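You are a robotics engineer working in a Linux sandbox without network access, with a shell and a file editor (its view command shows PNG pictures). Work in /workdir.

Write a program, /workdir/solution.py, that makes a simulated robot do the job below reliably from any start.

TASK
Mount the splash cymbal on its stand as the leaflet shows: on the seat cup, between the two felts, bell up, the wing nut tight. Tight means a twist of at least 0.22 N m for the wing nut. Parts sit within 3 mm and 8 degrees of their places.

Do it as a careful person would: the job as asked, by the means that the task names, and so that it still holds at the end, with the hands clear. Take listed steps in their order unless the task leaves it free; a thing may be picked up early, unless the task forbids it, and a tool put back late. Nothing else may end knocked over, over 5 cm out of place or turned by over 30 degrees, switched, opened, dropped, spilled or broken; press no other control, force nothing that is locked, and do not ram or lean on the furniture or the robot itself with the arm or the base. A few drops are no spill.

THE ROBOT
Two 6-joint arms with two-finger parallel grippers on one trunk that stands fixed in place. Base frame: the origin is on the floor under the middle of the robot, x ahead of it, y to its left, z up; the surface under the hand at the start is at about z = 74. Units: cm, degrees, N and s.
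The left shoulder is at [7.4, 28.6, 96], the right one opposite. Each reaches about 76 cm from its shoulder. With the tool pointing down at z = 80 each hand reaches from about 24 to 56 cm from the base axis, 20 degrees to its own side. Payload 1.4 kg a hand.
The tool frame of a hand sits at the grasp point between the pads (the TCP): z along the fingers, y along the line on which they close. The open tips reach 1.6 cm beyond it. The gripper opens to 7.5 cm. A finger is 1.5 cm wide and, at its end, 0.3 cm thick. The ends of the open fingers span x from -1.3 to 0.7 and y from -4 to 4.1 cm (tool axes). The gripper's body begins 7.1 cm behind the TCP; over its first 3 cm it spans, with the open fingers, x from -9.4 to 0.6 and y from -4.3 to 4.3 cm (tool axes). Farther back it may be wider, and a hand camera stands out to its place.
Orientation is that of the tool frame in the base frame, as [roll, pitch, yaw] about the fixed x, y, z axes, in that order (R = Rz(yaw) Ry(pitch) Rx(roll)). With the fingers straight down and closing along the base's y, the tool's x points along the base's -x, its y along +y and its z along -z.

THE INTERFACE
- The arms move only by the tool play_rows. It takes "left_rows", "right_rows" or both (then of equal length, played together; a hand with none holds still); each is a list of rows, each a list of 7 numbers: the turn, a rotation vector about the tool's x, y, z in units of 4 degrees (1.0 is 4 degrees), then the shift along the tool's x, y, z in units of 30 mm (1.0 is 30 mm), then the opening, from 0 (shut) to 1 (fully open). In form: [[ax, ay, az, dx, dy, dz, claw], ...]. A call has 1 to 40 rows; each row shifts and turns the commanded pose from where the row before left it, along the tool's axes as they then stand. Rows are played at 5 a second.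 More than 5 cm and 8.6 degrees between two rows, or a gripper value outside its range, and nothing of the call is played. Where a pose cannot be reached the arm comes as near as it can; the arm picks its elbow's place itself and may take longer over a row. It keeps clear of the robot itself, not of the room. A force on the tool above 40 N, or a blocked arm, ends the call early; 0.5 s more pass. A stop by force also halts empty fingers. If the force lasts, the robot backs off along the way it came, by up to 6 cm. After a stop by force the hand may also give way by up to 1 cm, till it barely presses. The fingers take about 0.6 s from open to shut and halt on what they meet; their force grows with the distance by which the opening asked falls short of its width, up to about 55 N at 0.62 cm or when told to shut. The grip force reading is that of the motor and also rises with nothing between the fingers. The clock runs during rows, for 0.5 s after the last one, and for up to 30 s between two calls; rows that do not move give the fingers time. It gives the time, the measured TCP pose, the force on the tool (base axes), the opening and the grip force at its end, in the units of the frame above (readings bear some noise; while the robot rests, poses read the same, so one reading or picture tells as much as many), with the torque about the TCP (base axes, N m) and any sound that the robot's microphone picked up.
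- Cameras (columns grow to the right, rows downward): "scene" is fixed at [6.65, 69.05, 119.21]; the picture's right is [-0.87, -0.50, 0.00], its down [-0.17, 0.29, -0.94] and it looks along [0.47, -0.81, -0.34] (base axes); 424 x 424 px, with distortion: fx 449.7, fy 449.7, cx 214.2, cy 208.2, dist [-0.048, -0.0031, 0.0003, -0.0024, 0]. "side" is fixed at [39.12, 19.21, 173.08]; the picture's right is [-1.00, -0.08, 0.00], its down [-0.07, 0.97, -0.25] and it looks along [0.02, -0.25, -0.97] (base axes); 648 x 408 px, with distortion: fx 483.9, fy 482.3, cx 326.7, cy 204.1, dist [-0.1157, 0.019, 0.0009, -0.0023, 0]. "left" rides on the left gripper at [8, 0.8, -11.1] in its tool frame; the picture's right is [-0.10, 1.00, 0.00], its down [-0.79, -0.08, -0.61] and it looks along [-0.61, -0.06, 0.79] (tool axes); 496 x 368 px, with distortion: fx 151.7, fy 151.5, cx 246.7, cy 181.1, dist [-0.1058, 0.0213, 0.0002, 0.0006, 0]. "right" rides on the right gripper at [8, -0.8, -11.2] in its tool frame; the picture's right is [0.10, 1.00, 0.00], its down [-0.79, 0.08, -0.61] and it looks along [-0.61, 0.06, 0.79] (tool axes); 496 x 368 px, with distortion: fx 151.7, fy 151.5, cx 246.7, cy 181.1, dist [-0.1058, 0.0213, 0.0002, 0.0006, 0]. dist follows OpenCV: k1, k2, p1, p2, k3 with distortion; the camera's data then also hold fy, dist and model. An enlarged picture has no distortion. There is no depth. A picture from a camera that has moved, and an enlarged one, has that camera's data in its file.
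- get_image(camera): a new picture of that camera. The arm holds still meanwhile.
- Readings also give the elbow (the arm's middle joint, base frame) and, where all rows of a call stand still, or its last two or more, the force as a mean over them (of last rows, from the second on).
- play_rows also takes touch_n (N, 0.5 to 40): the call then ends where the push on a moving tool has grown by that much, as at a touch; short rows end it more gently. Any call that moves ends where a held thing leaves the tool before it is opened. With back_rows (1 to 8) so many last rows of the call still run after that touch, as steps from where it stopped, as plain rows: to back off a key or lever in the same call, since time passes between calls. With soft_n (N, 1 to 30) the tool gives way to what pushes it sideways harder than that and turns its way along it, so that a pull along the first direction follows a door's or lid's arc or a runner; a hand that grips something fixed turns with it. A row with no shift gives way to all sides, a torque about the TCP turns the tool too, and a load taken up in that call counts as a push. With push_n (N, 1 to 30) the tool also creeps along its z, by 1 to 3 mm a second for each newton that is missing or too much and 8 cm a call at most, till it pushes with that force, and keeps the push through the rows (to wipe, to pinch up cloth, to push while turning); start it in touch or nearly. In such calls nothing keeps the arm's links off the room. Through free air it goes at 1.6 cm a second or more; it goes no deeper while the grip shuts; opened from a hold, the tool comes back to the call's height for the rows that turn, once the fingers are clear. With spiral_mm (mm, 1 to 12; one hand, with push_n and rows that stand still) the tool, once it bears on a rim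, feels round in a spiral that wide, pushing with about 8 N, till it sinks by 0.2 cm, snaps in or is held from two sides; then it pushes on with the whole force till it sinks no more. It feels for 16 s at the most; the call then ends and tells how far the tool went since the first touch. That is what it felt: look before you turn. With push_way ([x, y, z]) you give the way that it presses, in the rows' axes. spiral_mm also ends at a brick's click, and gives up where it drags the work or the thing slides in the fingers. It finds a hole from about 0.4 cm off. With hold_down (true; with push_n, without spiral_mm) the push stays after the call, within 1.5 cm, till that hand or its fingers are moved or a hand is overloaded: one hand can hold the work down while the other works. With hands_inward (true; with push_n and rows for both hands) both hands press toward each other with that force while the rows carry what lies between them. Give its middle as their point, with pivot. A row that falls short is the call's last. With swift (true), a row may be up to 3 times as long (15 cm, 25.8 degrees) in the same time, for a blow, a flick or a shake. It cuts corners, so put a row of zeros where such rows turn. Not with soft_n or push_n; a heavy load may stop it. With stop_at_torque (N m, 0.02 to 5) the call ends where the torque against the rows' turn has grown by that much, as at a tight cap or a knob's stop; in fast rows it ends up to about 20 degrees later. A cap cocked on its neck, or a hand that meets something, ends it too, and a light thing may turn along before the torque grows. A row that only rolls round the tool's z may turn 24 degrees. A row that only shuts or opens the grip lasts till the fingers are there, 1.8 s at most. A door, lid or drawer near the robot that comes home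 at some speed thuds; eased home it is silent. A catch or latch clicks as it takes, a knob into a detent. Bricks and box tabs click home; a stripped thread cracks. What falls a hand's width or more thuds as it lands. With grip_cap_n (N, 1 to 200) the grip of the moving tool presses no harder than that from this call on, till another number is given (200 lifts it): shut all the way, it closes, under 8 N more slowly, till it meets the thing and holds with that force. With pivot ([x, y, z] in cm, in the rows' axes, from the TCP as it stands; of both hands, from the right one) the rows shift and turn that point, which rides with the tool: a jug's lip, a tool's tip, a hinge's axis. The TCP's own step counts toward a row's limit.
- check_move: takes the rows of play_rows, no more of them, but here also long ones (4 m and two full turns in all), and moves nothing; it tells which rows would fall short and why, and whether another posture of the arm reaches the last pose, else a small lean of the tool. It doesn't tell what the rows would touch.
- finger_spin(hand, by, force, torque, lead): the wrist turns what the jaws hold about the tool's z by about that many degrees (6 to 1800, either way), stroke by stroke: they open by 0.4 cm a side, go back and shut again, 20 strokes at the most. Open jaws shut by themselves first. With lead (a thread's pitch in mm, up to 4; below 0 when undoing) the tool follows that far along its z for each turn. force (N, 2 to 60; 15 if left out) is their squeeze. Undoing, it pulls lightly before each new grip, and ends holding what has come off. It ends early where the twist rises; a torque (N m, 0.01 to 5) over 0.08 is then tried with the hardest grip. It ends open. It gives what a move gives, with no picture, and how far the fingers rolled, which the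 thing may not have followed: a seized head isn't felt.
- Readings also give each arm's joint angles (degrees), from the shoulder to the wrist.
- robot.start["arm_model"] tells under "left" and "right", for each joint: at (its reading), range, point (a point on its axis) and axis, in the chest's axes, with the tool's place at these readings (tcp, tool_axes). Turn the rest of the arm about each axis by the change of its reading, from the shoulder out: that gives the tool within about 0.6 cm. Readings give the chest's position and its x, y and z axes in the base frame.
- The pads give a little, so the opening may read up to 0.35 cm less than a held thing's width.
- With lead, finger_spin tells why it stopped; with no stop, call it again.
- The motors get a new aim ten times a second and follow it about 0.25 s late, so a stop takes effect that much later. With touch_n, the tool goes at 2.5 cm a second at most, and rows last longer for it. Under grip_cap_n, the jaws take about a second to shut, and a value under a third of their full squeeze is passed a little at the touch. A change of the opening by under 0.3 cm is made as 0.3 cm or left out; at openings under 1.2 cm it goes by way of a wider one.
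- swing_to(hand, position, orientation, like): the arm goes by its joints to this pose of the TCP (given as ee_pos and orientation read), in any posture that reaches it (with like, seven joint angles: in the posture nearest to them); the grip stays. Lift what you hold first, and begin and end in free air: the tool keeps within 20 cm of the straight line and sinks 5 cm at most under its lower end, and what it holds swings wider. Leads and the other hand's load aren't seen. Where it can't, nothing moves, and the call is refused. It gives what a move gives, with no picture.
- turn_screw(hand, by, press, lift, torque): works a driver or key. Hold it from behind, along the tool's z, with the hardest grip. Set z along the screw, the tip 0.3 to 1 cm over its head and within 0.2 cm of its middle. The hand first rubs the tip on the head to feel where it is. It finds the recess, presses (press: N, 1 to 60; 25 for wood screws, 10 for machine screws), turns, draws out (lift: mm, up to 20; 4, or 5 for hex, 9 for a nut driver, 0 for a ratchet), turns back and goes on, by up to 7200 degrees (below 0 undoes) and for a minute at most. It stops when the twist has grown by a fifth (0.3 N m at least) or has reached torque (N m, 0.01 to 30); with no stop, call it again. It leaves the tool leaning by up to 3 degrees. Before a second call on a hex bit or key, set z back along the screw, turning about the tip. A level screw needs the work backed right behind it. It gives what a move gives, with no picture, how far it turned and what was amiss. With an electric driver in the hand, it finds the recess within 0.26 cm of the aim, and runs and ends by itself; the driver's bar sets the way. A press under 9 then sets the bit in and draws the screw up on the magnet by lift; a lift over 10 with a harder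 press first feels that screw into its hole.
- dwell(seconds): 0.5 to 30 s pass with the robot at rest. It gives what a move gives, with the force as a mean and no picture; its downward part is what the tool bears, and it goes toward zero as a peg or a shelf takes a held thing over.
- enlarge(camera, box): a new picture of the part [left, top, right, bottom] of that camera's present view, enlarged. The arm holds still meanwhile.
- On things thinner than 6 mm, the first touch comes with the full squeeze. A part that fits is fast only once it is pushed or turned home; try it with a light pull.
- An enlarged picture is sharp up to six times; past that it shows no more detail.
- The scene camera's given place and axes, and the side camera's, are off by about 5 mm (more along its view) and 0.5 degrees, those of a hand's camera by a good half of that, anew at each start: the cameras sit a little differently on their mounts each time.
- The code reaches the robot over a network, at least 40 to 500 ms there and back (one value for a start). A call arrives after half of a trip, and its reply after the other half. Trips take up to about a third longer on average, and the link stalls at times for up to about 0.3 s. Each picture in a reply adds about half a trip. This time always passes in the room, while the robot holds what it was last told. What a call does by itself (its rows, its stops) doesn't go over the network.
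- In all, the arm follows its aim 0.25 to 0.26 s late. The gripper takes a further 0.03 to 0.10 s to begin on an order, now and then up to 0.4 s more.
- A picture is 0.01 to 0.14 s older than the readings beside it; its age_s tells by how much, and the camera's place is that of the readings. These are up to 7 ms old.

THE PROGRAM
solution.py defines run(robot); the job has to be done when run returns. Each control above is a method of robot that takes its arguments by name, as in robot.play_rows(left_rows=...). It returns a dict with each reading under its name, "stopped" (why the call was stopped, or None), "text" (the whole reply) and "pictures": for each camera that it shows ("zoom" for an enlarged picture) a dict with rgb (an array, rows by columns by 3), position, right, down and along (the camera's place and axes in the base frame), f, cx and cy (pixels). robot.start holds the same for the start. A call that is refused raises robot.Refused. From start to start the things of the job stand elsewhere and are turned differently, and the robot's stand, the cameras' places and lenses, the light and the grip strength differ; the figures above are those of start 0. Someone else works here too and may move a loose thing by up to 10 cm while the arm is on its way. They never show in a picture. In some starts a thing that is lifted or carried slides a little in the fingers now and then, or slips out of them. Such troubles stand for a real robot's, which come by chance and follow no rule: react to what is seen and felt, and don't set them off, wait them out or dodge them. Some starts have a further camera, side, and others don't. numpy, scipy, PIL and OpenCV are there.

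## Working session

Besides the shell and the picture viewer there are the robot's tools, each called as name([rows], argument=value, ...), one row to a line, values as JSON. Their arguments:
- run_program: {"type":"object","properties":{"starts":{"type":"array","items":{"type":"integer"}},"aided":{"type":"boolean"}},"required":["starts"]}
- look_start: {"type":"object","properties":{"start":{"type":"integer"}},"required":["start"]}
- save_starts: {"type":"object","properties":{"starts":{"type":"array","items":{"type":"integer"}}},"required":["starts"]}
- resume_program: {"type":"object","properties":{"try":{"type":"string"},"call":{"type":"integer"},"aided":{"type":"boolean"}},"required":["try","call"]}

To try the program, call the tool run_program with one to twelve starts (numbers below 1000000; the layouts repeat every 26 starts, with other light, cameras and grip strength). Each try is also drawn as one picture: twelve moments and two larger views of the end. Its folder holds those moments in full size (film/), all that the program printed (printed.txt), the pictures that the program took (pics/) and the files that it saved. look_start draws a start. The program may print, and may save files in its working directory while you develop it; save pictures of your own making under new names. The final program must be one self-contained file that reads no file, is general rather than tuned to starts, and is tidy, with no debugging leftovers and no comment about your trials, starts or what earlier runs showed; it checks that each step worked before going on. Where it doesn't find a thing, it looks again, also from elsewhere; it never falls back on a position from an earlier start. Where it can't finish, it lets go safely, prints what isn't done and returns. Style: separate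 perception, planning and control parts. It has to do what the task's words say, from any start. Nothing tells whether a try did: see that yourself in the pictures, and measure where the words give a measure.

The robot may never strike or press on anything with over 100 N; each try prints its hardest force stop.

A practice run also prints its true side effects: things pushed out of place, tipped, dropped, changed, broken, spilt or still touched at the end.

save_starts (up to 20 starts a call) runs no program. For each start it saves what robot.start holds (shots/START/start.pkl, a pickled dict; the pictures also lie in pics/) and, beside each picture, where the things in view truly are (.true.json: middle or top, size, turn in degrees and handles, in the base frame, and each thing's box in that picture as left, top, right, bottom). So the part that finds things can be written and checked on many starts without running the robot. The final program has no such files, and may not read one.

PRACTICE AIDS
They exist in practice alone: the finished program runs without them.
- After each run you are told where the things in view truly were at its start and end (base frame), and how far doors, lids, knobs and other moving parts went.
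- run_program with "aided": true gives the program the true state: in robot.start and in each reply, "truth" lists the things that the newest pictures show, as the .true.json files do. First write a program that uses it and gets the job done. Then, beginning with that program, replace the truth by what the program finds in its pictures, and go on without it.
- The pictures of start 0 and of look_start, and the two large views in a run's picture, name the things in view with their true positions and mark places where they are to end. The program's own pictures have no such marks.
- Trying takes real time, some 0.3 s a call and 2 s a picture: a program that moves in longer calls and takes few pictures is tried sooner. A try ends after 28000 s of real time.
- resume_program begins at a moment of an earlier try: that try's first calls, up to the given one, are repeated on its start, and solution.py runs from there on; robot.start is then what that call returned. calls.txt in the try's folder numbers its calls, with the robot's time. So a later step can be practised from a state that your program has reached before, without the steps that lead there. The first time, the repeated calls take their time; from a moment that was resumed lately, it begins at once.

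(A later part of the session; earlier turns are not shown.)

```bash
cd /workdir; cat src/g_job.py
```

```text
# ======================================================================================
# Control: the job
# ======================================================================================

class Job:
    ATTEMPTS = 9
    TIGHT = 0.4  # N m beyond the joints' friction, well over the 0.22 N m asked for
    LIGHT, FIRM = 3.0, 14.0  # N on the nut; the firm push keeps the loose stand from turning along
    SURVEYS = [(30, 18, 99, -10, 18), (34, 22, 103, -15, 28), (26, 24, 101, -20, 12)]  # left hand; azimuth, lean

    def __init__(self, robot):
        self.arms = [Arm(robot, "right"), Arm(robot, "left")]
        self.scene = Scene(self.arms)
        self.planner = Planner(self.scene)
        self.surveyed = self.tight = False
        self.twists = []  # readings while the nut runs free
        self.strained = 0  # degrees turned against nearly the full twist

    def do(self):
        self.persevere(self.survey)
        for part in self.scene.parts[:-1]:
            self.persevere(self.mount, part)
        self.persevere(self.fasten, self.scene.parts[-1])

    def leave(self):
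        """Take the hands away; a part for which no good place is found is set down on what lies below it."""
        try:
            self.persevere(self.withdraw)
        finally:
            for arm in self.arms:
                if arm.load:
                    arm.touch_down()
                    self.back_off(arm, arm.load)

    def persevere(self, step, *arguments):
        for attempt in range(self.ATTEMPTS):
            self.planner.scatter = 0.7 * max(attempt - 2, 0)
            try:
                self.let_go()
                return step(*arguments)
            except Setback as setback:
                print(f"Setback: {setback}.")
        raise Impasse("too many setbacks")

    def withdraw(self):
        for arm in self.inner_first() if self.surveyed else ():
            self.go(arm, self.planner.rest(arm))

    def undone(self):
        steps = [f"the {part.kind.name} is not mounted" for part in self.scene.parts if not part.mounted]
        return steps + ["the wing nut is not tight"] * (not self.tight)

    # Getting about and finding things

    def go(self, arm, pose):
        for q in self.planner.route(arm, pose):
            arm.travel(q)

    def inner_first(self):
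        return sorted(self.arms, key=lambda arm: arm.sign * (arm.pose.p - self.scene.board.pose.p)[1])

    def make_way(self, arm, place):
        """Send the other arm to its post, or to rest if this one is to work on its side."""
        other = self.scene.other(arm)
        self.go(other, self.planner.rest(other) if self.planner.across(arm, place) else self.planner.post(other))

    def survey(self):
        scene = self.scene
        for x, y, z, azimuth, lean in self.SURVEYS:
            for arm in self.inner_first():
                arm.travel(arm.joints_for([Pose([x, y * arm.sign, z], leaning(azimuth * arm.sign, lean))])[0][0])
            views = {arm: wide_view(arm) for arm in self.arms}
            for arm, view in views.items():
                if not arm.calibrated:
                    calibrate_camera(arm, view)
            if all(arm.calibrated for arm in self.arms) and scene.find_board(list(views.values())):
                break
        else:
            raise Setback("the board was not found")
        self.surveyed = True
        for part in sorted([scene.stand, *scene.parts], key=lambda part: "brass dark red edge".index(part.kind.look)):
            for arm in self.arms[::-1] if part.kind is CYMBAL else self.arms:
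                if scene.find(part, arm, views[arm]):
                    break
        felts = [part for part in scene.parts if part.kind is FELT]
        if all(felt.known for felt in felts):
            nearer_first = sorted((felt.pose for felt in felts), key=lambda pose: length(pose.p - scene.stand.pose.p))
            for felt, pose in zip(felts, nearer_first):
                felt.pose = pose
                scene.note(felt)

    def seek(self, part):
        """Look from one place after another for a part that is not known; on the rod first."""
        scene = self.scene
        if part.handled and not part.known:
            for arm in self.inner_first():
                self.go(arm, self.planner.post(arm))
            scene.find_on_rod(part, self.arms)
            self.check_stand()
            for arm in self.arms:
                if not part.known:
                    scene.find(part, arm, scene.look(arm))
        for arm, pose in () if part.known else self.planner.viewpoints(part):
            self.go(arm, pose)
            if scene.find(part, arm, scene.look(arm)):
                break
        if not part.known:
            raise Setback(f"the {part.kind.name} was not found")

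    def check_stand(self):
        if not self.scene.stand.known:
            raise Setback("the stand is not where it was")

    # Taking and putting down

    def fetch(self, part):
        """Take a part and lift it; gives the arm that holds it."""
        options = self.planner.takings(part)
        if not options and self.scene.under_cymbal(part):
            self.uncover(part)
            options = self.planner.takings(part)
        kind, part.known = part.kind, bool(options)
        arm, pose = self.planner.cheapest(options, f"the {kind.name} cannot be gripped")
        offset = part.pose.inv() @ pose
        self.make_way(arm, part.hold)
        arm.grip(part.grip.opening)
        self.go(arm, way_in(kind, pose)[0])
        wide = self.scene.look(arm)
        self.check_stand()
        if not self.scene.confirm(part, arm, wide):
            self.scene.find(part, arm, wide)
            raise Setback(f"the {kind.name} is not where it was")
        pose = part.pose @ offset
        for waypoint in way_in(kind, pose)[1:]:
            arm.settle(waypoint, 0.15)
        if not arm.take(part):
            self.back_off(arm, part)
            raise Setback(f"the grip missed the {kind.name}")
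        arm.move(arm.pose.shifted(4 * UP))
        return arm

    def uncover(self, part):
        """Take the cymbal off to get at a part that lies under it, and put it back."""
        covers = [other for other in self.scene.parts[2:] if other.mounted]
        for other in *covers[::-1], part:
            self.persevere(self.set_aside, other)
        for other in covers:
            self.persevere(self.mount, other)

    def set_aside(self, part):
        self.seek(self.scene.stand)
        self.seek(part)
        self.put_down(self.fetch(part))

    def back_off(self, arm, part):
        """Open the fingers and take them off the part."""
        if arm.load:
            arm.unload()
        arm.grip(part.grip.opening)
        for waypoint in way_out(part.kind, arm.pose):
            arm.move(waypoint)

    def put_down(self, arm):
        """Stand the held part on a free spot."""
        part = arm.load
        options = self.planner.setting_down(arm, part, arm.pose, part.pose)
        pose, = self.planner.cheapest(options, f"the {part.kind.name} cannot be put down")
        self.make_way(arm, self.planner.free_spot(part))
        self.go(arm, pose.shifted(4 * UP))
        self.scene.look(arm)
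        arm.settle(pose.shifted(UP), 0.15)
        arm.move(pose.shifted(-0.15 * UP), free=False)
        part.origin = part.middle
        self.back_off(arm, part)
        arm.move(arm.pose.shifted(4 * UP))
        self.scene.find(part, arm, self.scene.look(arm))

    def let_go(self):
        """Free both hands after a setback."""
        for arm in self.arms:
            part = arm.load
            if part and (part.mounted or not part.known):
                arm.relax()
                self.back_off(arm, part)
            elif part:
                lift = self.scene.on_rod(ROD_TOP + 1.5)[2] - part.hole[2]
                if lift > 0 and length((part.hole - self.scene.stand.pose.p)[:2]) < 2:
                    arm.move(arm.pose.shifted(lift * UP), free=False)
                self.put_down(arm)

    # Putting a part on the rod

    def mount(self, part):
        """Put a part on the rod; one that lies awkwardly is first stood up in the open."""
        for _ in range(4):
            self.seek(self.scene.stand)
            self.seek(part)
            if part.mounted:
                return
            arm = self.fetch(part)
            if part.grip is part.kind.grip:
                self.thread(arm, part)
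                self.back_off(arm, part)
                return self.check_seat(part, self.arms)
            self.put_down(arm)
        raise Setback(f"the {part.kind.name} does not stay upright")

    def holding(self, arm, height):
        """The pose that holds the load with its hole at a height over the rod's top."""
        return offering(arm.load.kind, arm.pose, arm.load.pose, self.scene.on_rod(ROD_TOP + height))

    def measure(self, arm):
        """Where the hole of the load is, from the rod's top."""
        part = arm.load
        seen = self.scene.gauge(part, self.arms) >= GLIMPSED
        self.check_stand()
        if not seen:
            raise Setback(f"the {part.kind.name} is not seen in the fingers")
        return part.hole - self.scene.on_rod(ROD_TOP)

    def thread(self, arm, part):
        """Bring the held part over the rod and down on it."""
        other = self.scene.other(arm)
        self.go(arm, self.planner.threading(arm, part.kind, arm.pose, part.pose)[0])
        self.go(other, self.planner.post(other))
        self.measure(arm)
        for _ in range(6):
            self.go(arm, self.planner.threading(arm, part.kind, arm.pose, part.pose)[0])
            if self.centre(arm) and self.lower(arm) and (part.kind is not NUT or self.engage(arm)):
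                part.mounted = True
                return
            arm.move(self.holding(arm, 1.5), free=False)
        raise Setback(f"the {part.kind.name} does not go on the rod")

    def centre(self, arm):
        """Bring the load's hole just over the rod, coming from above; tells whether it got there."""
        for tolerance in 0.15, 0.15, 0.18, 0.22:
            arm.settle(self.holding(arm, 1.2), 0.08)
            arm.move(self.holding(arm, 0.5))
            if length(self.measure(arm)[:2]) < tolerance and arm.load.pose.tilt() < 3 + arm.load.kind.dip:
                return True
        return False

    def lower(self, arm):
        """Let the load down the rod in steps; tells whether it got all the way."""
        depth = arm.load.kind.depth
        if not all(self.sink(arm, height) for height in np.linspace(0.1, -depth, int(depth / 0.7) + 2)):
            return False
        miss = self.measure(arm)
        return length(miss[:2]) < 0.35 and miss[2] < 0.7 - depth

    def sink(self, arm, height):
        """Let the load down to a height; where it catches, it is lifted a little and tried all round."""
        goal = self.holding(arm, height)
        arm.move(goal, free=False)
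        for angle in 0, 180, 60, 240, 120, 300:
            if (lag := arm.pose.p[2] - goal.p[2]) < 0.5:
                break
            aside = goal.shifted(0.17 * yawed(angle)[:, 0])
            arm.settle(aside.shifted((lag + 0.6) * UP), 0.1, 2)
            arm.move(aside, free=False)
        return arm.pose.p[2] - goal.p[2] < 0.5

    def check_seat(self, part, arms):
        self.scene.find_on_rod(part, arms)
        self.check_stand()
        if not part.mounted:
            raise Setback(f"the {part.kind.name} is not on its seat")

    # Screwing the nut on

    def fasten(self, nut):
        self.mount(nut)
        arm, lean, low, high = self.planner.strokes(nut)
        other = self.scene.other(arm)
        self.go(other, self.planner.rest(other))
        arm.grip(arm.OPENING)
        self.go(arm, astride(nut, low + 45, lean).shifted(2.5 * UP))
        self.check_seat(nut, [arm])
        arm.move(astride(nut, low + 45, lean))
        for _ in range(40):
            if self.stroke(arm, nut, lean, low, high):
                break
        else:
            raise Setback("the wing nut does not get tight")
        self.back_off(arm, nut)
        self.check_seat(nut, [arm])
        if nut.pose.p[2] > self.scene.on_rod(nut.seat + 0.3)[2]:
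            raise Setback("the wing nut sticks before it meets the felt")
        self.tight = True

    def engage(self, arm):
        """Turn the held nut onto the thread; tells whether it then resists a light pull."""
        middle, half = self.planner.swivel(arm, [arm.pose, *way_out(NUT, arm.pose)], arm.load.pose.p)
        self.screw(arm, min(half - middle, 110))
        height = arm.pose.p[2]
        arm.move(arm.pose.shifted(0.9 * UP), free=False)
        caught = arm.pose.p[2] - height < 0.5
        arm.relax()
        return caught

    def stroke(self, arm, nut, lean, low, high):
        """Swing back, grip the nut by its hub or its wing tips and turn it on; tells whether it is tight."""
        now = bearing(arm.pose.R[:, 2])
        start = high - (high - bearing(nut.pose.R[:, 0])) % 90
        arm.trace([astride(nut, now + s * (start - now), lean) for s in arm.easing(abs(start - now) / 8)])
        self.check_seat(nut, [arm])
        start += wrapped(bearing(nut.pose.R[:, 0]) - start, 90)
        arm.settle(astride(nut, min(start, high + 3), lean), 0.15, 2)
        arm.grip(0)
        tight = False
        if min(abs(arm.width - 2 * half) for half in (HUB_RADIUS, NUT.radius)) < 0.4:
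            arm.load = nut
            tight = self.screw(arm, start - low)
            arm.unload()
        arm.grip(arm.OPENING)
        return tight

    def screw(self, arm, angle):
        """Turn the held nut clockwise by an angle at the most; tells whether it has got tight."""
        nut = arm.load
        start, point = arm.pose, nut.hold
        idle = np.median(self.twists + [0.05] * 3)
        near = nut.pose.p[2] < self.scene.on_rod(nut.seat + 0.3)[2]
        turned = push = twist = 0
        while turned < angle and twist < self.TIGHT and self.strained < 30:
            step = min(np.clip((self.TIGHT - twist) / 0.025, 5, 15), angle - turned) if push else 0
            pushes = np.linspace(push, self.FIRM if near or twist > 0.12 else max(push, self.LIGHT), 4)[1:]
            angles = np.linspace(turned, turned + step, 4)[1:]
            arm.press([start.turned(yawed(-a), point) for a in angles], point, pushes)
            turned, push, twist = turned + step, pushes[-1], arm.reading("torque")[2] - idle
            if step and not near:
                self.twists.append(twist + idle)
            self.strained += step * (near and twist > 0.75 * self.TIGHT)
        arm.relax()
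        return twist >= self.TIGHT or self.strained >= 30


def run(robot):
    job = Job(robot)
    for step in job.do, job.leave:
        try:
            step()
        except Exception as trouble:  # whatever ends the job, the hands still have to let go
            print(f"Stopped: {trouble}.")
    print("Not done: " + ", ".join(job.undone()) + "." if job.undone() else "The cymbal is mounted.")
```

```bash
cd /workdir; cat src/f_arm.py
```

```text
# ======================================================================================
# Control: the arms
# ======================================================================================

class Bias:
    """Kalman filter for how the true hand pose differs from what the motors read.

    State: joint offsets, a steady pose offset, and a local one that fades as the arm moves on.
    """
    SAG = np.radians([0, 0.54, 0, 2.5, 0, 0]) / 30
    LOCAL = spread(0.13, 0.2) ** 2

    def __init__(self, chain, q):
        self.chain, self.q = chain, q
        self.x = np.zeros(18)
        joints = np.radians([0.8, 0.7, 0.5, 2.6, 1.1, 2.0])
        mix = np.eye(18)
        mix[6:9, :6] = -chain.frames(q)[2][0, :3]
        self.P = mix @ np.diag(np.r_[joints ** 2, spread(0.5, 0.4) ** 2, self.LOCAL]) @ mix.T

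    def joint_offsets(self, q):
        p, R, jacobian, _ = self.chain.frames(q)
        lever = jacobian[:, 2] + np.cross(jacobian[:, 3:].transpose(0, 2, 1), -15 * R[:, None, :, 2])[..., 2]
        return self.x[:6] - self.SAG * lever

    def true_poses(self, q):
        return [pose.moved(self.x[6:12] + self.x[12:]) for pose in self.chain.poses(q + self.joint_offsets(q))]

    def joints_for(self, poses, seed):
        offset = self.x[6:12] + self.x[12:]
        q, short = self.chain.solve([pose.moved(-offset) for pose in poses], seed)
        return q - self.joint_offsets(q), short

    def advance(self, q):
        keep = np.exp(-np.linalg.norm(q - self.q) / 0.6 - 0.02)
        fade = np.r_[np.ones(12), np.full(6, keep)]
        self.q, self.x = q, fade * self.x
        self.P = self.P * np.outer(fade, fade) + np.diag(np.r_[np.zeros(12), self.LOCAL * (1 - keep ** 2)])

    def sensitivity(self):
        return np.c_[self.chain.frames(self.q)[2][0], np.eye(6), np.eye(6)]

    def sigma(self):
        H = self.sensitivity()
        return np.sqrt(np.diag(H @ self.P @ H.T))

    def observe(self, pose, covariance):
        self.advance(self.q)
        H = self.sensitivity()
        gain = self.P @ H.T @ np.linalg.inv(H @ self.P @ H.T + covariance)
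        start, self.P = self.x, self.P - gain @ H @ self.P
        for _ in range(3):
            self.x = start + gain @ (pose.minus(self.true_poses(self.q)[0]) + H @ (self.x - start))


class Friction:
    """Each joint trails its aim by centre + BAND * direction; the centre is learnt while it moves."""
    BAND = np.radians([0.14, 0.85, 0.44, 0.35, 0.32, 0.35])

    def __init__(self):
        self.centre, self.doubt = np.zeros(6), np.full(6, 5.0)

    def lag(self, direction):
        return self.centre + self.BAND * direction

    def learn(self, lag, direction, moved):
        surprise = lag - self.lag(direction)
        sliding = (direction != 0) & ((abs(moved) > np.radians(0.08)) | (surprise * direction > 0))
        self.doubt += 5 * min(length(moved), 0.5) + 0.05
        gain = sliding * self.doubt / (self.doubt + 1)
        self.centre += gain * surprise
        self.doubt *= 1 - gain


class Arm:
    """One arm with its gripper; poses are true ones, as the pictures tell them."""
    OPENING = 7.5
    STIFFNESS = np.array([80, 80, 80, 12, 10, 10])  # of the joints, N m per radian

    def __init__(self, robot, side):
        self.robot, self.side, self.sign = robot, side, 1 if side == "left" else -1
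        self.chain = Chain(robot.start, side)
        self.friction = Friction()
        self.reply = robot.start
        self.q = self.read_joints()
        self.bias = Bias(self.chain, self.q)
        self.hand = Thing([])
        self.calibrated = False
        self.mount = self.read_pose().inv() @ camera_pose(robot.start["pictures"][side])
        self.aim, self.aim_q = self.read_pose(), self.q
        self.direction = np.zeros(6)
        self.claw = 1.0
        self.load = None
        self.update(robot.start)

    def reading(self, name):
        return self.reply[f"{self.side}_{name}"]

    @property
    def width(self):
        return self.reading("width")

    @property
    def pose(self):
        return self.hand.pose

    def read_pose(self):
        turned = Rotation.from_euler("xyz", self.reading("orientation"), degrees=True)
        return Pose(self.reading("ee_pos"), turned.as_matrix())

    def read_joints(self):
        """The joints' readings, refined by that of the pose."""
        q = np.radians(self.reading("joint angles"))[Chain.JOINTS]
        p, R, jacobian, _ = (column[0] for column in self.chain.frames(q))
        weight = np.radians(0.03) / spread(0.012, 0.04)
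        J = jacobian * weight[:, None]
        return q + np.linalg.solve(J.T @ J + np.eye(6), J.T @ (weight * self.read_pose().minus(Pose(p, R))))

    def update(self, reply):
        self.reply = reply
        self.q = self.read_joints()
        self.bias.advance(self.q)
        self.hand.solids = hand_solids(self.width)
        self.place_hand(self.bias.true_poses(self.q)[0])

    def place_hand(self, pose):
        if self.load is not None:
            self.load.pose = pose @ self.hand.pose.inv() @ self.load.pose
        self.hand.pose = pose

    def observe(self, pose, covariance):
        self.bias.observe(pose, covariance + np.diag(spread(0.005, 0.02) ** 2))
        self.place_hand(self.bias.true_poses(self.q)[0])

    def joints_for(self, poses, nearby=False):
        return self.bias.joints_for(poses, self.q if nearby else self.chain.home)

    def play(self, rows, **options):
        """Play rows; tells what cut them short, if anything did."""
        for first in range(0, len(rows), 40):
            reply = self.robot.play_rows(**{self.side + "_rows": rows[first:first + 40]}, **options)
            self.update(reply)
            if trouble := reply["stopped"] or "out of reach" in reply["text"] and "a pose was out of reach":
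                self.aim, self.aim_q, self.direction = self.read_pose(), self.q, np.zeros(6)
                return trouble
        return ""

    def row_to(self, aim):
        """Rows that take the commanded pose to aim, each within the allowed step."""
        step = self.aim.inv() @ aim
        turning = turn_of(step.R)
        n = int(max(np.linalg.norm(step.p) / 4.5, np.degrees(np.linalg.norm(turning)) / 8)) + 1
        self.aim = aim
        return [[*map(float, np.degrees(turning) / n / 4), *map(float, step.p @ turn(turning * k / n) / n / 3),
                 float(self.claw)] for k in range(n)]

    def command(self, aims):
        """Run through joint aims; a stop, a shortfall or the loss of the load is a setback."""
        trouble = self.play([row for aim in self.chain.poses(np.array([*aims, aims[-1]])) for row in self.row_to(aim)])
        part = self.load
        if part and part.known and ("left the tool" in trouble or self.width < min(part.grip.widths[0] / 2, 0.3)):
            part.known, trouble = False, f"the {part.kind.name} left the fingers"
        if trouble:
            raise Setback(trouble)

    def follow(self, path, free=True):
        """Run through joint postures, leading each joint by its friction."""
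        before = last = self.q
        aims = []
        for q in path:
            moving = abs(q - last) > np.radians(0.03)
            self.direction = np.where(moving, np.sign(q - last), self.direction)
            self.aim_q = np.where(moving, q + self.friction.lag(self.direction), self.aim_q)
            last = np.where(moving, q, last)
            aims.append(np.clip(self.aim_q, self.chain.low + 0.01, self.chain.high - 0.01))
        self.command(aims)
        if not free:
            return
        if length(self.reading("wrist_force")) > 8 and length(self.chain.poses(last)[0].p - self.read_pose().p) > 0.8:
            self.follow(np.linspace(self.q, before, 6)[1:], free=False)
            raise Setback(f"the {self.side} hand met something")
        self.friction.learn(self.aim_q - self.q, self.direction, self.q - before)

    @staticmethod
    def easing(steps):
        return (1 - np.cos(np.linspace(0, np.pi, int(1.5 * steps) + 3)[1:])) / 2

    def travel(self, q):
        """Go to a posture by the joints."""
        reach = length(self.chain.poses(q)[0].p - self.read_pose().p)
        steps = self.easing(max(np.degrees(abs(q - self.q).max()) / 5, reach / 2.5))
        self.follow(self.q + steps[:, None] * (q - self.q))

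    def trace(self, poses, free=True):
        path, short = self.joints_for(poses, nearby=True)
        if short.max() > 0.3:
            raise Setback(f"the {self.side} arm does not reach a pose")
        self.follow(path, free)

    def move(self, pose, free=True):
        """Go to a pose along a straight line; free tells that nothing is touched on the way."""
        way = pose.minus(self.pose)
        steps = self.easing(max(length(way[:3]) / 1.5, np.degrees(length(way[3:])) / 4))
        self.trace([self.pose.moved(s * way) for s in steps], free)

    def settle(self, pose, within, tries=4):
        """Move to a pose and take out what the friction leaves over."""
        for _ in range(tries):
            miss = pose.minus(self.pose)
            if length(miss[:3]) > within or np.degrees(length(miss[3:])) > 10 * within:
                self.move(pose)

    def press(self, poses, point, pushes):
        """Run through poses while pushing down on a point, by aiming the soft joints beyond them."""
        path = self.joints_for(poses, nearby=True)[0]
        forces = -np.outer(pushes, UP)
        wrenches = np.c_[forces, np.cross(point - np.array([pose.p for pose in poses]), forces)] / 100
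        self.follow(path + np.einsum("nij,ni->nj", self.chain.frames(path)[2], wrenches) / self.STIFFNESS, False)

    def relax(self):
        """Stop pushing: aim at where the arm is."""
        aims = np.linspace(self.aim_q, self.q, 4)[1:]
        self.aim_q, self.direction = self.q, np.zeros(6)
        self.command(aims)

    def touch_down(self):
        self.play(self.row_to(self.aim.shifted((BOARD_Z - self.pose.p[2]) * UP)), touch_n=6)
        self.relax()

    def grip(self, width, force=200):
        self.claw = width / self.OPENING
        for _ in range(3):
            if not self.play([[0, 0, 0, 0, 0, 0, float(self.claw)]] * 2, grip_cap_n=force):
                break

    def take(self, part):
        """Shut on a part; tells whether the fingers met what they should."""
        self.grip(0, part.grip.squeeze)
        if not part.grip.widths[0] < self.width < part.grip.widths[1]:
            return False
        self.load, part.pose, part.handled, part.mounted = part, part.gripped(self.pose), True, False
        if part.grip is FELT.grip:
            part.scale = np.array([1, self.width / (2 * FELT.radius), 1])
        return True

    def unload(self):
        part, self.load = self.load, None
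        part.scale = np.ones(3)
        return part
```

```bash
cd /workdir; cat src/a_geometry.py src/b_shapes.py
```

```text
"""Mount a splash cymbal on its stand: seat cup, felt, cymbal, felt, wing nut.

Perception fits the outlines of known shapes to the hand cameras' pictures, planning picks
hand poses and routes that are reachable and clear, control moves the soft arms and does the
steps. Lengths are in cm. Azimuths, leans and tilts are in degrees, rotation vectors and
joint angles in radians.
"""
from itertools import product
from typing import NamedTuple

import cv2
import numpy as np
from scipy.ndimage import binary_erosion, gaussian_filter, gaussian_filter1d, maximum_filter, maximum_filter1d
from scipy.spatial import ConvexHull, KDTree
from scipy.spatial.transform import Rotation


# ======================================================================================
# Geometry
# ======================================================================================

UP = np.array([0.0, 0.0, 1.0])


def length(v):
    return np.linalg.norm(v, axis=-1)


def unit(v):
    return v / (length(v)[..., None] + 1e-12)


def turn(vector):
    return Rotation.from_rotvec(vector).as_matrix()


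def turn_of(matrix):
    return Rotation.from_matrix(matrix).as_rotvec()


def turn_between(a, b):
    """The shortest rotation that takes the unit vector a to b."""
    axis = np.cross(a, b)
    return turn(unit(axis) * np.arctan2(length(axis), a @ b))


def yawed(degrees):
    return turn(UP * np.radians(degrees))


def bearing(v):
    return np.degrees(np.arctan2(v[1], v[0]))


def wrapped(degrees, period=360):
    return (degrees + period / 2) % period - period / 2


def leaning(azimuth, lean, roll=0.0):
    """Tool axes with the fingers leaning from straight down toward an azimuth."""
    return Rotation.from_euler("ZYZ", [azimuth, 180 - lean, roll], degrees=True).as_matrix()


def spread(shift, degrees):
    """Standard deviations of a pose: three shifts and three turns."""
    return np.r_[np.broadcast_to(shift, 3), np.radians(np.broadcast_to(degrees, 3))] + 1e-6


def circle(radius, height, count):
    angles = np.linspace(0, 2 * np.pi, count, endpoint=False)
    return np.c_[radius * np.cos(angles), radius * np.sin(angles), np.full(count, height)]


class Pose:
    """A position p and axes R."""

    def __init__(self, p=(0, 0, 0), R=np.eye(3)):
        self.p, self.R = np.array(p, float), np.array(R, float)

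    def __matmul__(self, other):
        return Pose(self.out(other.p), self.R @ other.R)

    def inv(self):
        return Pose(-self.p @ self.R, self.R.T)

    def out(self, x):
        return np.asarray(x) @ self.R.T + self.p

    def into(self, x):
        return (np.asarray(x) - self.p) @ self.R

    def shifted(self, d):
        return Pose(self.p + d, self.R)

    def moved(self, d):
        return Pose(self.p + d[:3], turn(d[3:]) @ self.R)

    def turned(self, R, centre):
        return Pose(centre + R @ (self.p - centre), R @ self.R)

    def minus(self, other):
        return np.r_[self.p - other.p, turn_of(self.R @ other.R.T)]

    def tilt(self):
        return np.degrees(np.arccos(np.clip(self.R[2, 2], -1, 1)))


# ======================================================================================
# Shapes
# ======================================================================================
# A contour is a list of pieces (points, tangents, outward directions, look). The look names
# the colour step across the outline; "edge" stands for any step.

class Lathe:
    """A solid of revolution; its profile runs (radius, height) with the solid on its left."""

    def __init__(self, profile, looks, creases=()):
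        self.profile, self.looks, self.creases = np.array(profile, float), looks, creases
        step = np.diff(self.profile, axis=0)
        self.normals = unit(np.c_[step[:, 1], -step[:, 0]])
        rings = [ring for a, b in zip(self.profile, self.profile[1:])
                 for ring in np.linspace(a, b, int(length(b - a) / 1.5) + 1, endpoint=False)]
        self.points = np.vstack([circle(r, h, int(5 * r) + 4) for r, h in rings])

    def contour(self, eye, spacing):
        return [*self.rims(eye, spacing), *self.flanks(eye, spacing)]

    def rims(self, eye, spacing):
        for i, (r, h) in enumerate(self.profile[1:-1], 1):
            (a, b), (c, d) = self.normals[i - 1:i + 1]
            if self.looks[i] is None or a * d - b * c <= 0:
                continue
            radial = circle(1, 0, int(np.clip(2 * np.pi * r / spacing, 12, 160)))
            x, tangent = r * radial + h * UP, np.cross(UP, radial)
            below, above = a * radial + b * UP, c * radial + d * UP
            sees_below, sees_above = ((n * (eye - x)).sum(1) > 0 for n in (below, above))
            rim, crease = sees_below != sees_above, sees_below & sees_above & (i in self.creases)
            yield x[rim], tangent[rim], (below + above)[rim], self.looks[i]
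            yield x[crease], tangent[crease], (below - above)[crease], "edge"

    def flanks(self, eye, spacing):
        for (r0, h0), (r1, h1), (a, b), look in zip(self.profile, self.profile[1:], self.normals, self.looks):
            if a < 0.3 or look is None:
                continue
            cos = (r0 - b / a * (eye[2] - h0)) / max(length(eye[:2]), 1e-6)
            for side in (1, -1) if abs(cos) < 1 else ():
                radial = yawed(bearing(eye) + side * np.degrees(np.arccos(cos)))[:, 0]
                yield straight(r0 * radial + h0 * UP, r1 * radial + h1 * UP, a * radial + b * UP, look, spacing)

    def hides(self, eye, x):
        d = x - eye
        far = 1 - 0.12 / length(d)
        rise = np.where(abs(d[:, 2]) < 1e-9, 1e-9, d[:, 2])
        hit = np.zeros(len(x), bool)
        for (r0, h0), (r1, h1) in zip(self.profile, self.profile[1:]):
            if h0 == h1:
                t = (h0 - eye[2]) / rise
                r = length(eye[:2] + t[:, None] * d[:, :2])
                hit |= (t > 0) & (t < far) & (r > min(r0, r1)) & (r < max(r0, r1))
                continue
            slope = (r1 - r0) / (h1 - h0)
            r_eye = r0 + slope * (eye[2] - h0)
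            a = (d[:, :2] ** 2).sum(1) - (slope * rise) ** 2
            b = d[:, :2] @ eye[:2] - r_eye * slope * rise
            disc = b * b - a * (eye[:2] @ eye[:2] - r_eye ** 2)
            cuts = disc > 1e-3 * a * a / (d * d).sum(1)
            for sign in (1, -1):
                t = (-b + sign * np.sqrt(np.maximum(disc, 0))) / (a + 1e-12)
                z = eye[2] + t * rise
                hit |= cuts & (t > 0) & (t < far) & (z > min(h0, h1)) & (z < max(h0, h1))
        return hit


class Hull:
    """A convex body."""

    def __init__(self, points):
        self.points = np.array(points, float)
        planes = np.unique(ConvexHull(self.points).equations.round(6), axis=0)
        self.normals, self.offsets = planes[:, :3], -planes[:, 3]

    def hides(self, eye, x):
        rate = (x - eye) @ self.normals.T
        t = (self.offsets - 0.01 - self.normals @ eye) / np.where(abs(rate) < 1e-9, 1e-9, rate)
        return np.where(rate < 0, t, 0).max(1) < np.where(rate >= 0, t, 1).min(1)

    def distance(self, x):
        return (x @ self.normals.T - self.offsets).max(-1)


class Plate(Hull):
    """A convex outline in the x-z plane, drawn out along y."""

    def __init__(self, outline, half):
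        super().__init__([(x, y, z) for y in (-half, half) for x, z in outline])
        on_face = abs(self.points @ self.normals.T - self.offsets) < 1e-4
        self.edges = [(self.points[a], self.points[b], np.flatnonzero(on_face[a] & on_face[b]))
                      for a in range(len(on_face)) for b in range(a) if (on_face[a] & on_face[b]).sum() == 2]

    def contour(self, eye, spacing):
        facing = self.normals @ eye > self.offsets
        return [straight(a, b, self.normals[f] + self.normals[g] * (1 if facing[f] != facing[g] else -1),
                         "edge", spacing) for a, b, (f, g) in self.edges if facing[f] or facing[g]]


class Wire:
    """A bare outline; side tells on which side of it, as it is seen, the body lies."""

    def __init__(self, points, side, look, spacing=0.0):
        self.points, self.side, self.look, self.spacing = np.array(points, float), side, look, spacing

    def contour(self, eye, spacing):
        return [straight(a, b, self.side * unit(np.cross(b - a, eye - a)), self.look, max(spacing, self.spacing))
                for a, b in zip(self.points, self.points[1:])]

    def hides(self, eye, x):
        return np.zeros(len(x), bool)


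def straight(a, b, outward, look, spacing):
    count = int(length(b - a) / spacing)
    s = (np.arange(count)[:, None] + 0.5) / max(count, 1)
    return a + s * (b - a), 0 * s + unit(b - a), 0 * s + outward, look


def block(xs, ys, zs):
    return list(product(xs, ys, zs))


class Thing:
    """Solids at a pose; a soft thing is scaled along its own axes."""

    def __init__(self, solids, pose=Pose()):
        self.solids, self.pose, self.scale = solids, pose, np.ones(3)

    def local(self, x):
        return self.pose.into(x) / self.scale

    def points(self):
        return self.pose.out(np.vstack([solid.points for solid in self.solids]))

    def hides(self, eye, x):
        eye, x = self.local(eye), self.local(x)
        return np.any([solid.hides(eye, x) for solid in self.solids], axis=0)


class Grip(NamedTuple):
    """A way of holding a part."""
    hold: float  # height of the point on the part's axis at which it is aimed
    opening: float
    squeeze: float
    widths: tuple  # least and most opening when it holds
    pad: tuple = (0, 0, 1)  # the point aimed at, in the tool frame


class Kind(NamedTuple):
    """What a part looks like and how it is handled; heights count from its lower face."""
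    name: str
    solids: list
    look: str
    radius: float
    height: float
    tint: tuple = (0.1, 0.12)  # how much redder than green, and greener than blue it is
    rests: tuple = ((0, 0),)  # tilt and roll of each way in which it can lie
    steady: float = 0.0  # the tilt from which it safely falls upright
    grip: Grip = None  # for mounting it
    by_faces: Grip = None  # for standing it up
    hole: float = 0.0  # height at which the rod enters
    depth: float = 0.0  # how far below the rod's top the hole is brought before the hand opens
    leans: tuple = (32, 39, 25, 45, 18, 50)  # the first is the best
    roll: float = 0.0  # of the left hand
    dip: float = 0.0  # tilt with which it goes on the rod, to spare the wrist


class Part(Thing):
    def __init__(self, kind, seat=None):
        super().__init__(kind.solids)
        self.kind, self.seat, self.grip = kind, seat, kind.grip
        self.known = self.handled = self.mounted = False
        self.origin = None  # where it was last found lying

    @property
    def middle(self):
        return self.pose.out(UP * self.kind.height / 2)

    @property
    def hole(self):
        return self.pose.out(UP * self.kind.hole)

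    @property
    def hold(self):
        return self.pose.out(UP * self.grip.hold)

    def gripped(self, hand):
        """The pose that the part takes when the fingers shut on it."""
        pose, closing, axis = self.pose, hand.R[:, 1], self.pose.R[:, 2]
        flat = turn_between(axis, closing * np.sign(closing @ axis))
        if self.kind is CYMBAL:
            slope = turn(np.cross(unit(hand.p - self.hold), flat @ axis) * np.radians(CYMBAL_SLOPE))
            return pose.turned(slope @ flat, self.hold)
        if self.grip is self.kind.by_faces:
            pose = pose.turned(flat, self.hold)
        elif self.grip in (CUP.grip, FELT.grip):
            across = unit(np.cross(closing, axis))
            pose = pose.turned(np.c_[across, closing, np.cross(across, closing)] @ pose.R.T, self.hold)
        return pose.shifted(closing * (closing @ (hand.p - self.hold)))


BOARD_Z, BOARD_THICKNESS, BOARD_HALF = 74.9, 0.9, np.array([10.64, 27.62])
COLLAR_TOP, ROD_TOP, PEG_HEIGHT = 12.2, 16.9, 4.8
CYMBAL_SLOPE = 8.0
LEAFLET_GAP = 16.0  # the leaflet leans back from this far behind the board's middle
HUB_RADIUS = 0.945
WING = [(0.9, 0.3), (2, 0.78), (2.27, 1.93), (1.62, 2.37), (0.8, 1.38)]
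FOOT_TOP = [(1, 1.8, 5.94), (2.7, 1.6, 1.145)]  # radii, heights
CYMBAL_TOP = [(2, 2.7, 7.6), (1.33, 0.72, 0.15)]

BOARD = [Wire([(*(BOARD_HALF * s), 0) for s in ((1, -1), (1, 1), (-1, 1), (-1, -1), (1, -1))], 1, "grey", 0.3)]
PEG = [Lathe([(0, 0), (1.5, 0), (1.5, 6), (0.45, 6), (0.45, 6.8), (0, 6.8)], [None] * 6)]
STAND = Kind(
    "stand",
    [Lathe([(0, 0.1), (5.97, 0.15), (5.94, 1.145), (1.8, 1.6), (1, 2.7), (0.795, 2.7), (0.795, 11.32),
            (1.137, 11.32), (1.137, COLLAR_TOP), (0.4, COLLAR_TOP), (0.4, 16.8), (0.3, ROD_TOP), (0, ROD_TOP)],
           [None, "dark", "dark", None, None] + ["edge"] * 7, creases=(8,))],
    "dark", radius=6.0, height=1.6)
CUP = Kind(
    "seat cup",
    [Lathe([(0.45, 0), (1.888, 0.02), (1.888, 0.89), (0.595, 0.89), (0.595, 3.585), (0.45, 3.585), (0.45, 0)],
           ["dark"] * 5 + [None])],
    "dark", radius=1.9, height=3.585, rests=((0, 0), (90, 0), (115.6, 0)), steady=45, depth=4.5,
    grip=Grip(2.5, 4.4, 30, (0.8, 1.5)), by_faces=Grip(0.45, 2.6, 30, (0.5, 1.2), (0, 0, 2.5)))
FELT = Kind(
    "felt",
    [Lathe([(0.72, 0), (1.785, 0), (1.785, 1.19), (0.72, 1.19), (0.72, 0)], ["red"] * 3 + ["edge"], creases=(2, 3))],
    "red", radius=1.785, height=1.19, tint=(0.6, 0.08), rests=((0, 0), (90, 0)), steady=45, depth=1.6,
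    grip=Grip(0.9, 6.0, 4, (2.3, 3.7)), by_faces=Grip(0.6, 2.8, 4, (0.5, 1.4), (0, 0, 2)))
CYMBAL = Kind(
    "cymbal",
    [Lathe([(0.68, 1.2), (1.95, 1.2), (2.65, 0.62), (7.57, 0), (7.6, 0.15), (2.7, 0.72), (2, 1.33), (0.68, 1.33),
            (0.68, 1.2)], [None] * 3 + ["brass"] * 2 + [None, None, "edge"])],
    "brass", radius=7.6, height=1.33, tint=(0.33, 0.68), rests=((0, 0), (180, 0)), hole=1.2, depth=2.6,
    grip=Grip(1.24, 4.4, 200, (0.06, 0.6), (6.28, 0, 0)), leans=(85,), roll=-90, dip=5)
NUT = Kind(
    "wing nut",
    [Lathe([(0.43, 0), (HUB_RADIUS, 0), (HUB_RADIUS, 1.37), (0.43, 1.37), (0.43, 0)], ["edge"] * 4, creases=(2, 3)),
     Plate(WING, 0.2), Plate([(-x, z) for x, z in WING], 0.2)],
    "edge", radius=2.27, height=2.37, rests=((0, 0), (90, 18), (90, -18), (125, 0)), steady=30, depth=0.3,
    grip=Grip(1.55, 6.5, 25, (4.15, 4.8)), by_faces=Grip(0.68, 2.8, 25, (1.0, 2.1), (0, 0, 1.65)))
ANYHOW = Grip(0.65, 6.2, 10, (0.3, 5), (0, 0, 1.6))  # for taking a small part out of an awkward place
STACK = [(CUP, COLLAR_TOP), (FELT, 13.09), (CYMBAL, 13.09), (FELT, 14.45), (NUT, 15.9)]  # heights on the stand

FINGER_OUTLINE = np.array([(-3.48, 0, -2.2), (-0.6, 0, 1.53), (0.54, 0, 1.55), (0.6, 0.27, 1.6), (0.6, 0.76, -1.15),
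                           (0.6, 1.36, -2.6)])
FINGER_SECTIONS = [(1.65, -0.65, 0.33), (-6, -8.6, 2.4), (-7.1, -9.6, 2.4)]  # z, back, thickness
HAND_BODY = [Hull(block((-9.4, 0.7), (-5, 5), (-10.5, -7.1))), Hull(block((-7.6, -1.2), (-3.2, 3.2), (-24, -10)))]
HAND_CAMERA = Hull(block((0, 9.3), (-3, 3), (-15, -10.2)) + block([10.8], (-3, 3), (-15, -12)))
LINK_RADIUS = 4.5
HAND_BALLS = [(-4.4, 0, -10), (7.5, 0, -13), (-2, 0, -3)]  # the hand as balls of that radius
TRUNK = Hull(block((-15, 14.5), (-45, 45), (0, 100)))  # with the shoulders


def finger_wires(width):
    return [Wire((FINGER_OUTLINE + [0, width / 2, 0]) * [1, side, 1], -side, "dark") for side in (1, -1)]


def hand_solids(width):
    fingers = [[point for z, back, thickness in FINGER_SECTIONS
                for point in block((back, 0.68), side * (width / 2 + np.array([-0.03, thickness])), [z])]
               for side in (1, -1)]
    return HAND_BODY + [Hull(finger) for finger in fingers]
```

```bash
cd /workdir; cat src/c_fitting.py; cat dev/t_sink.py; cat dev/res.sh; cat dev/build.py
```

```text
# ======================================================================================
# Perception: fitting outlines to pictures
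# ======================================================================================

RANDOM = np.random.default_rng(0)
LOOKS = {  # how the log colour steps on the way out of a body
    "grey": np.array([0.5, 0.5, -1]),
    "brass": np.array([-0.5, -0.5, 1]),
    "dark": np.ones(3) / 3,
    "red": np.array([-1.0, 1, 0]),
}


def log_colour(rgb):
    return np.log(rgb + np.float32(14))


def camera_pose(picture):
    axes = np.array([picture["right"], picture["down"], picture["along"]], float).T
    return Pose(picture["position"], turn(turn_of(axes)))


class View:
    """A picture from a camera that is mounted on a thing."""

    def __init__(self, picture, carrier, mount):
        self.rgb = np.asarray(picture["rgb"], np.float32)
        self.carrier, self.mount = carrier, mount
        self.f = np.array([picture["f"], picture.get("fy", picture["f"])])
        self.centre = np.array([picture["cx"], picture["cy"]])
        self.dist = np.array(picture.get("dist", np.zeros(5)), float)
        self.size = np.array(self.rgb.shape[1::-1])

    @property
    def pose(self):
        return self.carrier.pose @ self.mount

    def project(self, x):
        q = self.pose.into(x)
        u, v = (q[..., i] / np.maximum(q[..., 2], 1e-3) for i in (0, 1))
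        k1, k2, p1, p2, k3 = self.dist
        r2 = np.minimum(u * u + v * v, 25)
        gain = 1 + r2 * (k1 + r2 * (k2 + r2 * k3))
        bent = [u * gain + 2 * p1 * u * v + p2 * (r2 + 2 * u * u), v * gain + p1 * (r2 + 2 * v * v) + 2 * p2 * u * v]
        return np.stack(bent, -1) * self.f + self.centre

    def shows(self, x, cover):
        """Which of the points are in the picture and not behind one of the covering things."""
        uv = self.project(x)
        seen = ((uv > 2) & (uv < self.size - 3)).all(-1)
        for thing in cover:
            seen[seen] = ~thing.hides(self.pose.p, x[seen])
        return seen

    def sample(self, uv):
        uv = uv.astype(np.float32)
        return cv2.remap(self.rgb, uv[..., 0], uv[..., 1], cv2.INTER_LINEAR, borderMode=cv2.BORDER_REPLICATE)


class Trace:
    """The visible contour of one thing in one view, with the picture's edges across it."""

    def __init__(self, view, thing, cover=()):
        self.view, self.thing = view, thing
        eye = view.pose.p
        spacing = 3.5 * max(length(thing.pose.p - eye), 8) / view.f[0]
        pieces = [piece for solid in thing.solids for piece in solid.contour(thing.local(eye), spacing)]
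        x, tangent, outward = (np.vstack([piece[i] for piece in pieces]) for i in range(3))
        x, tangent, outward = thing.pose.out(x * thing.scale), tangent @ thing.pose.R.T, outward @ thing.pose.R.T
        keep = view.shows(x + 0.02 * unit(outward), [thing, *cover])
        self.x, self.uv = x[keep], view.project(x[keep])
        self.looks = np.concatenate([np.full(len(piece[0]), piece[3]) for piece in pieces])[keep]
        slope = np.stack([(view.project(self.x + 1e-3 * e) - self.uv) / 1e-3 for e in np.eye(3)], -1)
        self.along = unit(np.einsum("nij,nj->ni", slope, tangent[keep]))
        self.across = self.along[:, ::-1] * [1, -1]
        self.across[np.einsum("ni,nij,nj->n", self.across, slope, outward[keep]) < 0] *= -1
        self.slope = np.einsum("ni,nij->nj", self.across, slope)
        self.good = np.zeros(len(self.x), bool)

    def jacobian(self, body):
        """Pixels across the contour for each shift and turn of a body."""
        sign = (body is self.thing) - (body is self.view.carrier)
        return sign * np.c_[self.slope, np.cross(self.x - body.pose.p, self.slope)]

    def colours(self, offsets):
        """Colours at offsets across the contour, smoothed along it."""
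        uv = self.uv[:, None] + offsets[..., None] * self.across[:, None]
        span = np.clip(self.view.f[0] / 220, 1.2, 3.6)
        return np.mean([self.view.sample(uv + k * self.along[:, None]) for k in np.linspace(-span, span, 5)], axis=0)

    def tint(self):
        """How much redder than green, and greener than blue, the thing is just inside its contour."""
        return -np.diff(np.median(log_colour(self.colours(np.array([-3.0])))[:, 0], axis=0))

    def response(self, reach):
        """Edge strength at the offsets -reach..reach, in half pixels."""
        c = log_colour(self.colours(np.arange(-2 * reach - 3, 2 * reach + 4) / 2))
        step = (c[:, 6:] + c[:, 5:-1] + c[:, 4:-2] - c[:, 2:-4] - c[:, 1:-5] - c[:, :-6]) / 3
        strength = np.sqrt((step ** 2).mean(2))
        for look, weights in LOOKS.items():
            strength[self.looks == look] = np.maximum(step[self.looks == look] @ weights, 0)
        return strength

    def edges(self, reach):
        """The offset of the likeliest edge at each point, and how far it can be trusted."""
        strength = self.response(reach + 2)
        offsets = np.arange(strength.shape[1]) / 2 - reach - 2
        strength *= (strength >= maximum_filter1d(strength, 5, axis=1)) & (abs(offsets) <= reach)
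        best = (np.sqrt(strength) * np.exp(-(offsets / reach) ** 2)).argmax(1)
        offset, peak = offsets[best], strength[np.arange(len(best)), best]
        for _ in range(2):
            light = self.colours(offset[:, None] + np.linspace(-2, 2, 9)) ** 2.2
            jump = light[:, -1] - light[:, 0]
            share = np.einsum("nsc,nc->n", light - light[:, :1], jump) / ((jump ** 2).sum(1) + 1e-6)
            offset = offset + np.clip(2 - (share - 0.5) / 2, -0.6, 0.6)
        return offset, np.clip((peak - 0.02) / 0.12, 0, 1)


def search(body, sigma, traces, count=600):
    """Move a body to where its contours lie best on edges, within about 2.5 sigma; gives a score."""
    traces = [trace for trace in traces if len(trace.x)]
    if not traces:
        return 0.0
    J = np.vstack([trace.jacobian(body) for trace in traces]) * sigma
    reach = int(np.clip(2.5 * np.percentile(length(J), 90), 4, 70))
    strength = np.vstack([trace.response(reach) for trace in traces])
    strength = strength / (strength + 0.15)
    strength = np.pad(strength - 0.7 * gaussian_filter1d(strength, 16, axis=1), ((0, 0), (1, 1)))
    pool, scale = np.zeros((1, 6)), 1.1
    for width in np.geomspace(max(reach / 7, 1), 0.7, 7):
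        soft = gaussian_filter1d(maximum_filter1d(strength, int(2 * width) * 2 + 1, axis=1), width, axis=1)
        soft[:, [0, -1]] = 0
        first = len(pool) == 1
        scatter = np.linalg.inv(np.eye(6) / scale ** 2 + (0 if first else J.T @ J / len(J) / (2 * width) ** 2))
        parents = pool[RANDOM.integers(len(pool), size=3 * count if first else count)]
        pool = np.vstack([pool, parents + RANDOM.normal(size=parents.shape) @ np.linalg.cholesky(scatter).T])
        columns = np.clip(np.rint(2 * (pool @ J.T + reach)).astype(int) + 1, 0, soft.shape[1] - 1)
        score = soft[np.arange(len(J)), columns].mean(1) - 0.003 * (pool ** 2).sum(1)
        pool, scale = pool[np.argsort(-score)[:30]], scale * 0.7
    body.pose = body.pose.moved(pool[0] * sigma)
    return score.max()


def refine(priors, make_traces, reaches=(5, 3, 2)):
    """Robust least squares over the poses of several bodies, given as {body: (pose, sigma)}."""
    stiffness = np.concatenate([sigma for _, sigma in priors.values()]) ** -2.0
    for reach in reaches:
        traces = [trace for trace in make_traces() if len(trace.x)]
        if not traces:
            return [], np.diag(1 / stiffness)
        J = np.vstack([np.hstack([trace.jacobian(body) for body in priors]) for trace in traces])
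        offset, trust = (np.concatenate(column) for column in zip(*[trace.edges(reach) for trace in traces]))
        strain = np.concatenate([body.pose.minus(pose) for body, (pose, _) in priors.items()])
        step = np.zeros(len(strain))
        for width in np.geomspace(reach, max(reach / 3, 0.8), 6):
            weight = trust / (1 + ((offset - J @ step) / width) ** 2) ** 2
            information = J.T @ (weight[:, None] * J) + np.diag(stiffness)
            step = np.linalg.solve(information, J.T @ (weight * offset) - stiffness * strain)
        for body, change in zip(priors, step.reshape(-1, 6)):
            body.pose = body.pose.moved(change)
    good = (abs(offset - J @ step) < 1.2) & (trust > 0.25)
    for trace, share in zip(traces, np.split(good, np.cumsum([len(trace.x) for trace in traces]))):
        trace.good = share
    return traces, np.linalg.inv(information)


def agreement(traces, thing=None):
    """The share of an outline that lies on edges; a short outline counts for less."""
    good = [trace.good for trace in traces if thing in (None, trace.thing)]
    return sum(g.sum() for g in good) / max(sum(len(g) for g in good), 40)

import pickle,sys,numpy as np
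sys.path.insert(0,'dev')
from core2 import *
np.set_printoptions(precision=2,suppress=True,linewidth=200)
run,a,b=sys.argv[1],int(sys.argv[2]),int(sys.argv[3])
st=pickle.load(open('shots/7/start.pkl','rb')); C={s:Chain(st,s) for s in('left','right')}
p0=None
for f in pickle.load(open(f'runs/{run}/follow.pkl','rb')):
    if a<=f['n']<=b:
        ch=C[f['side']]; P=ch.poses(f['q'])[0]; G=ch.poses(f['path'][-1])[0]; A=ch.poses(f['aim'])[0]
        h=lambda X:X.out([-6.28,0,0]) if f['load']=='cymbal' else X.p
        p0=h(P) if p0 is None else p0
        print(f['n'],f['side'][0],'free' if f['free'] else 'TOUCH','at',h(P)-p0,'goal',h(G)-p0,'aim',h(A)-p0,'F',f['F'],'T',f['T'],'dq',np.degrees(f['path'][-1]-f['q']))
#!/bin/bash
# res.sh RUN_START CALL [extras]
f=$(ls /workdir/runs/$1/state_$2_*.pkl | head -1); echo "STATE='$f'" > /workdir/dev/x_state.py; shift; shift; python3 /workdir/dev/build.py dbg x_state x_res "$@"; echo $f
import sys,glob
src=''.join(open(f).read() for f in sorted(glob.glob('/workdir/src/*.py')))
open('/workdir/dev/core2.py','w').write(src)
for extra in sys.argv[1:]: src+='\n'+open(f'/workdir/dev/{extra}.py').read()
open('/workdir/solution.py','w').write(src.rstrip()+'\n')
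compile(src,'solution.py','exec')
```

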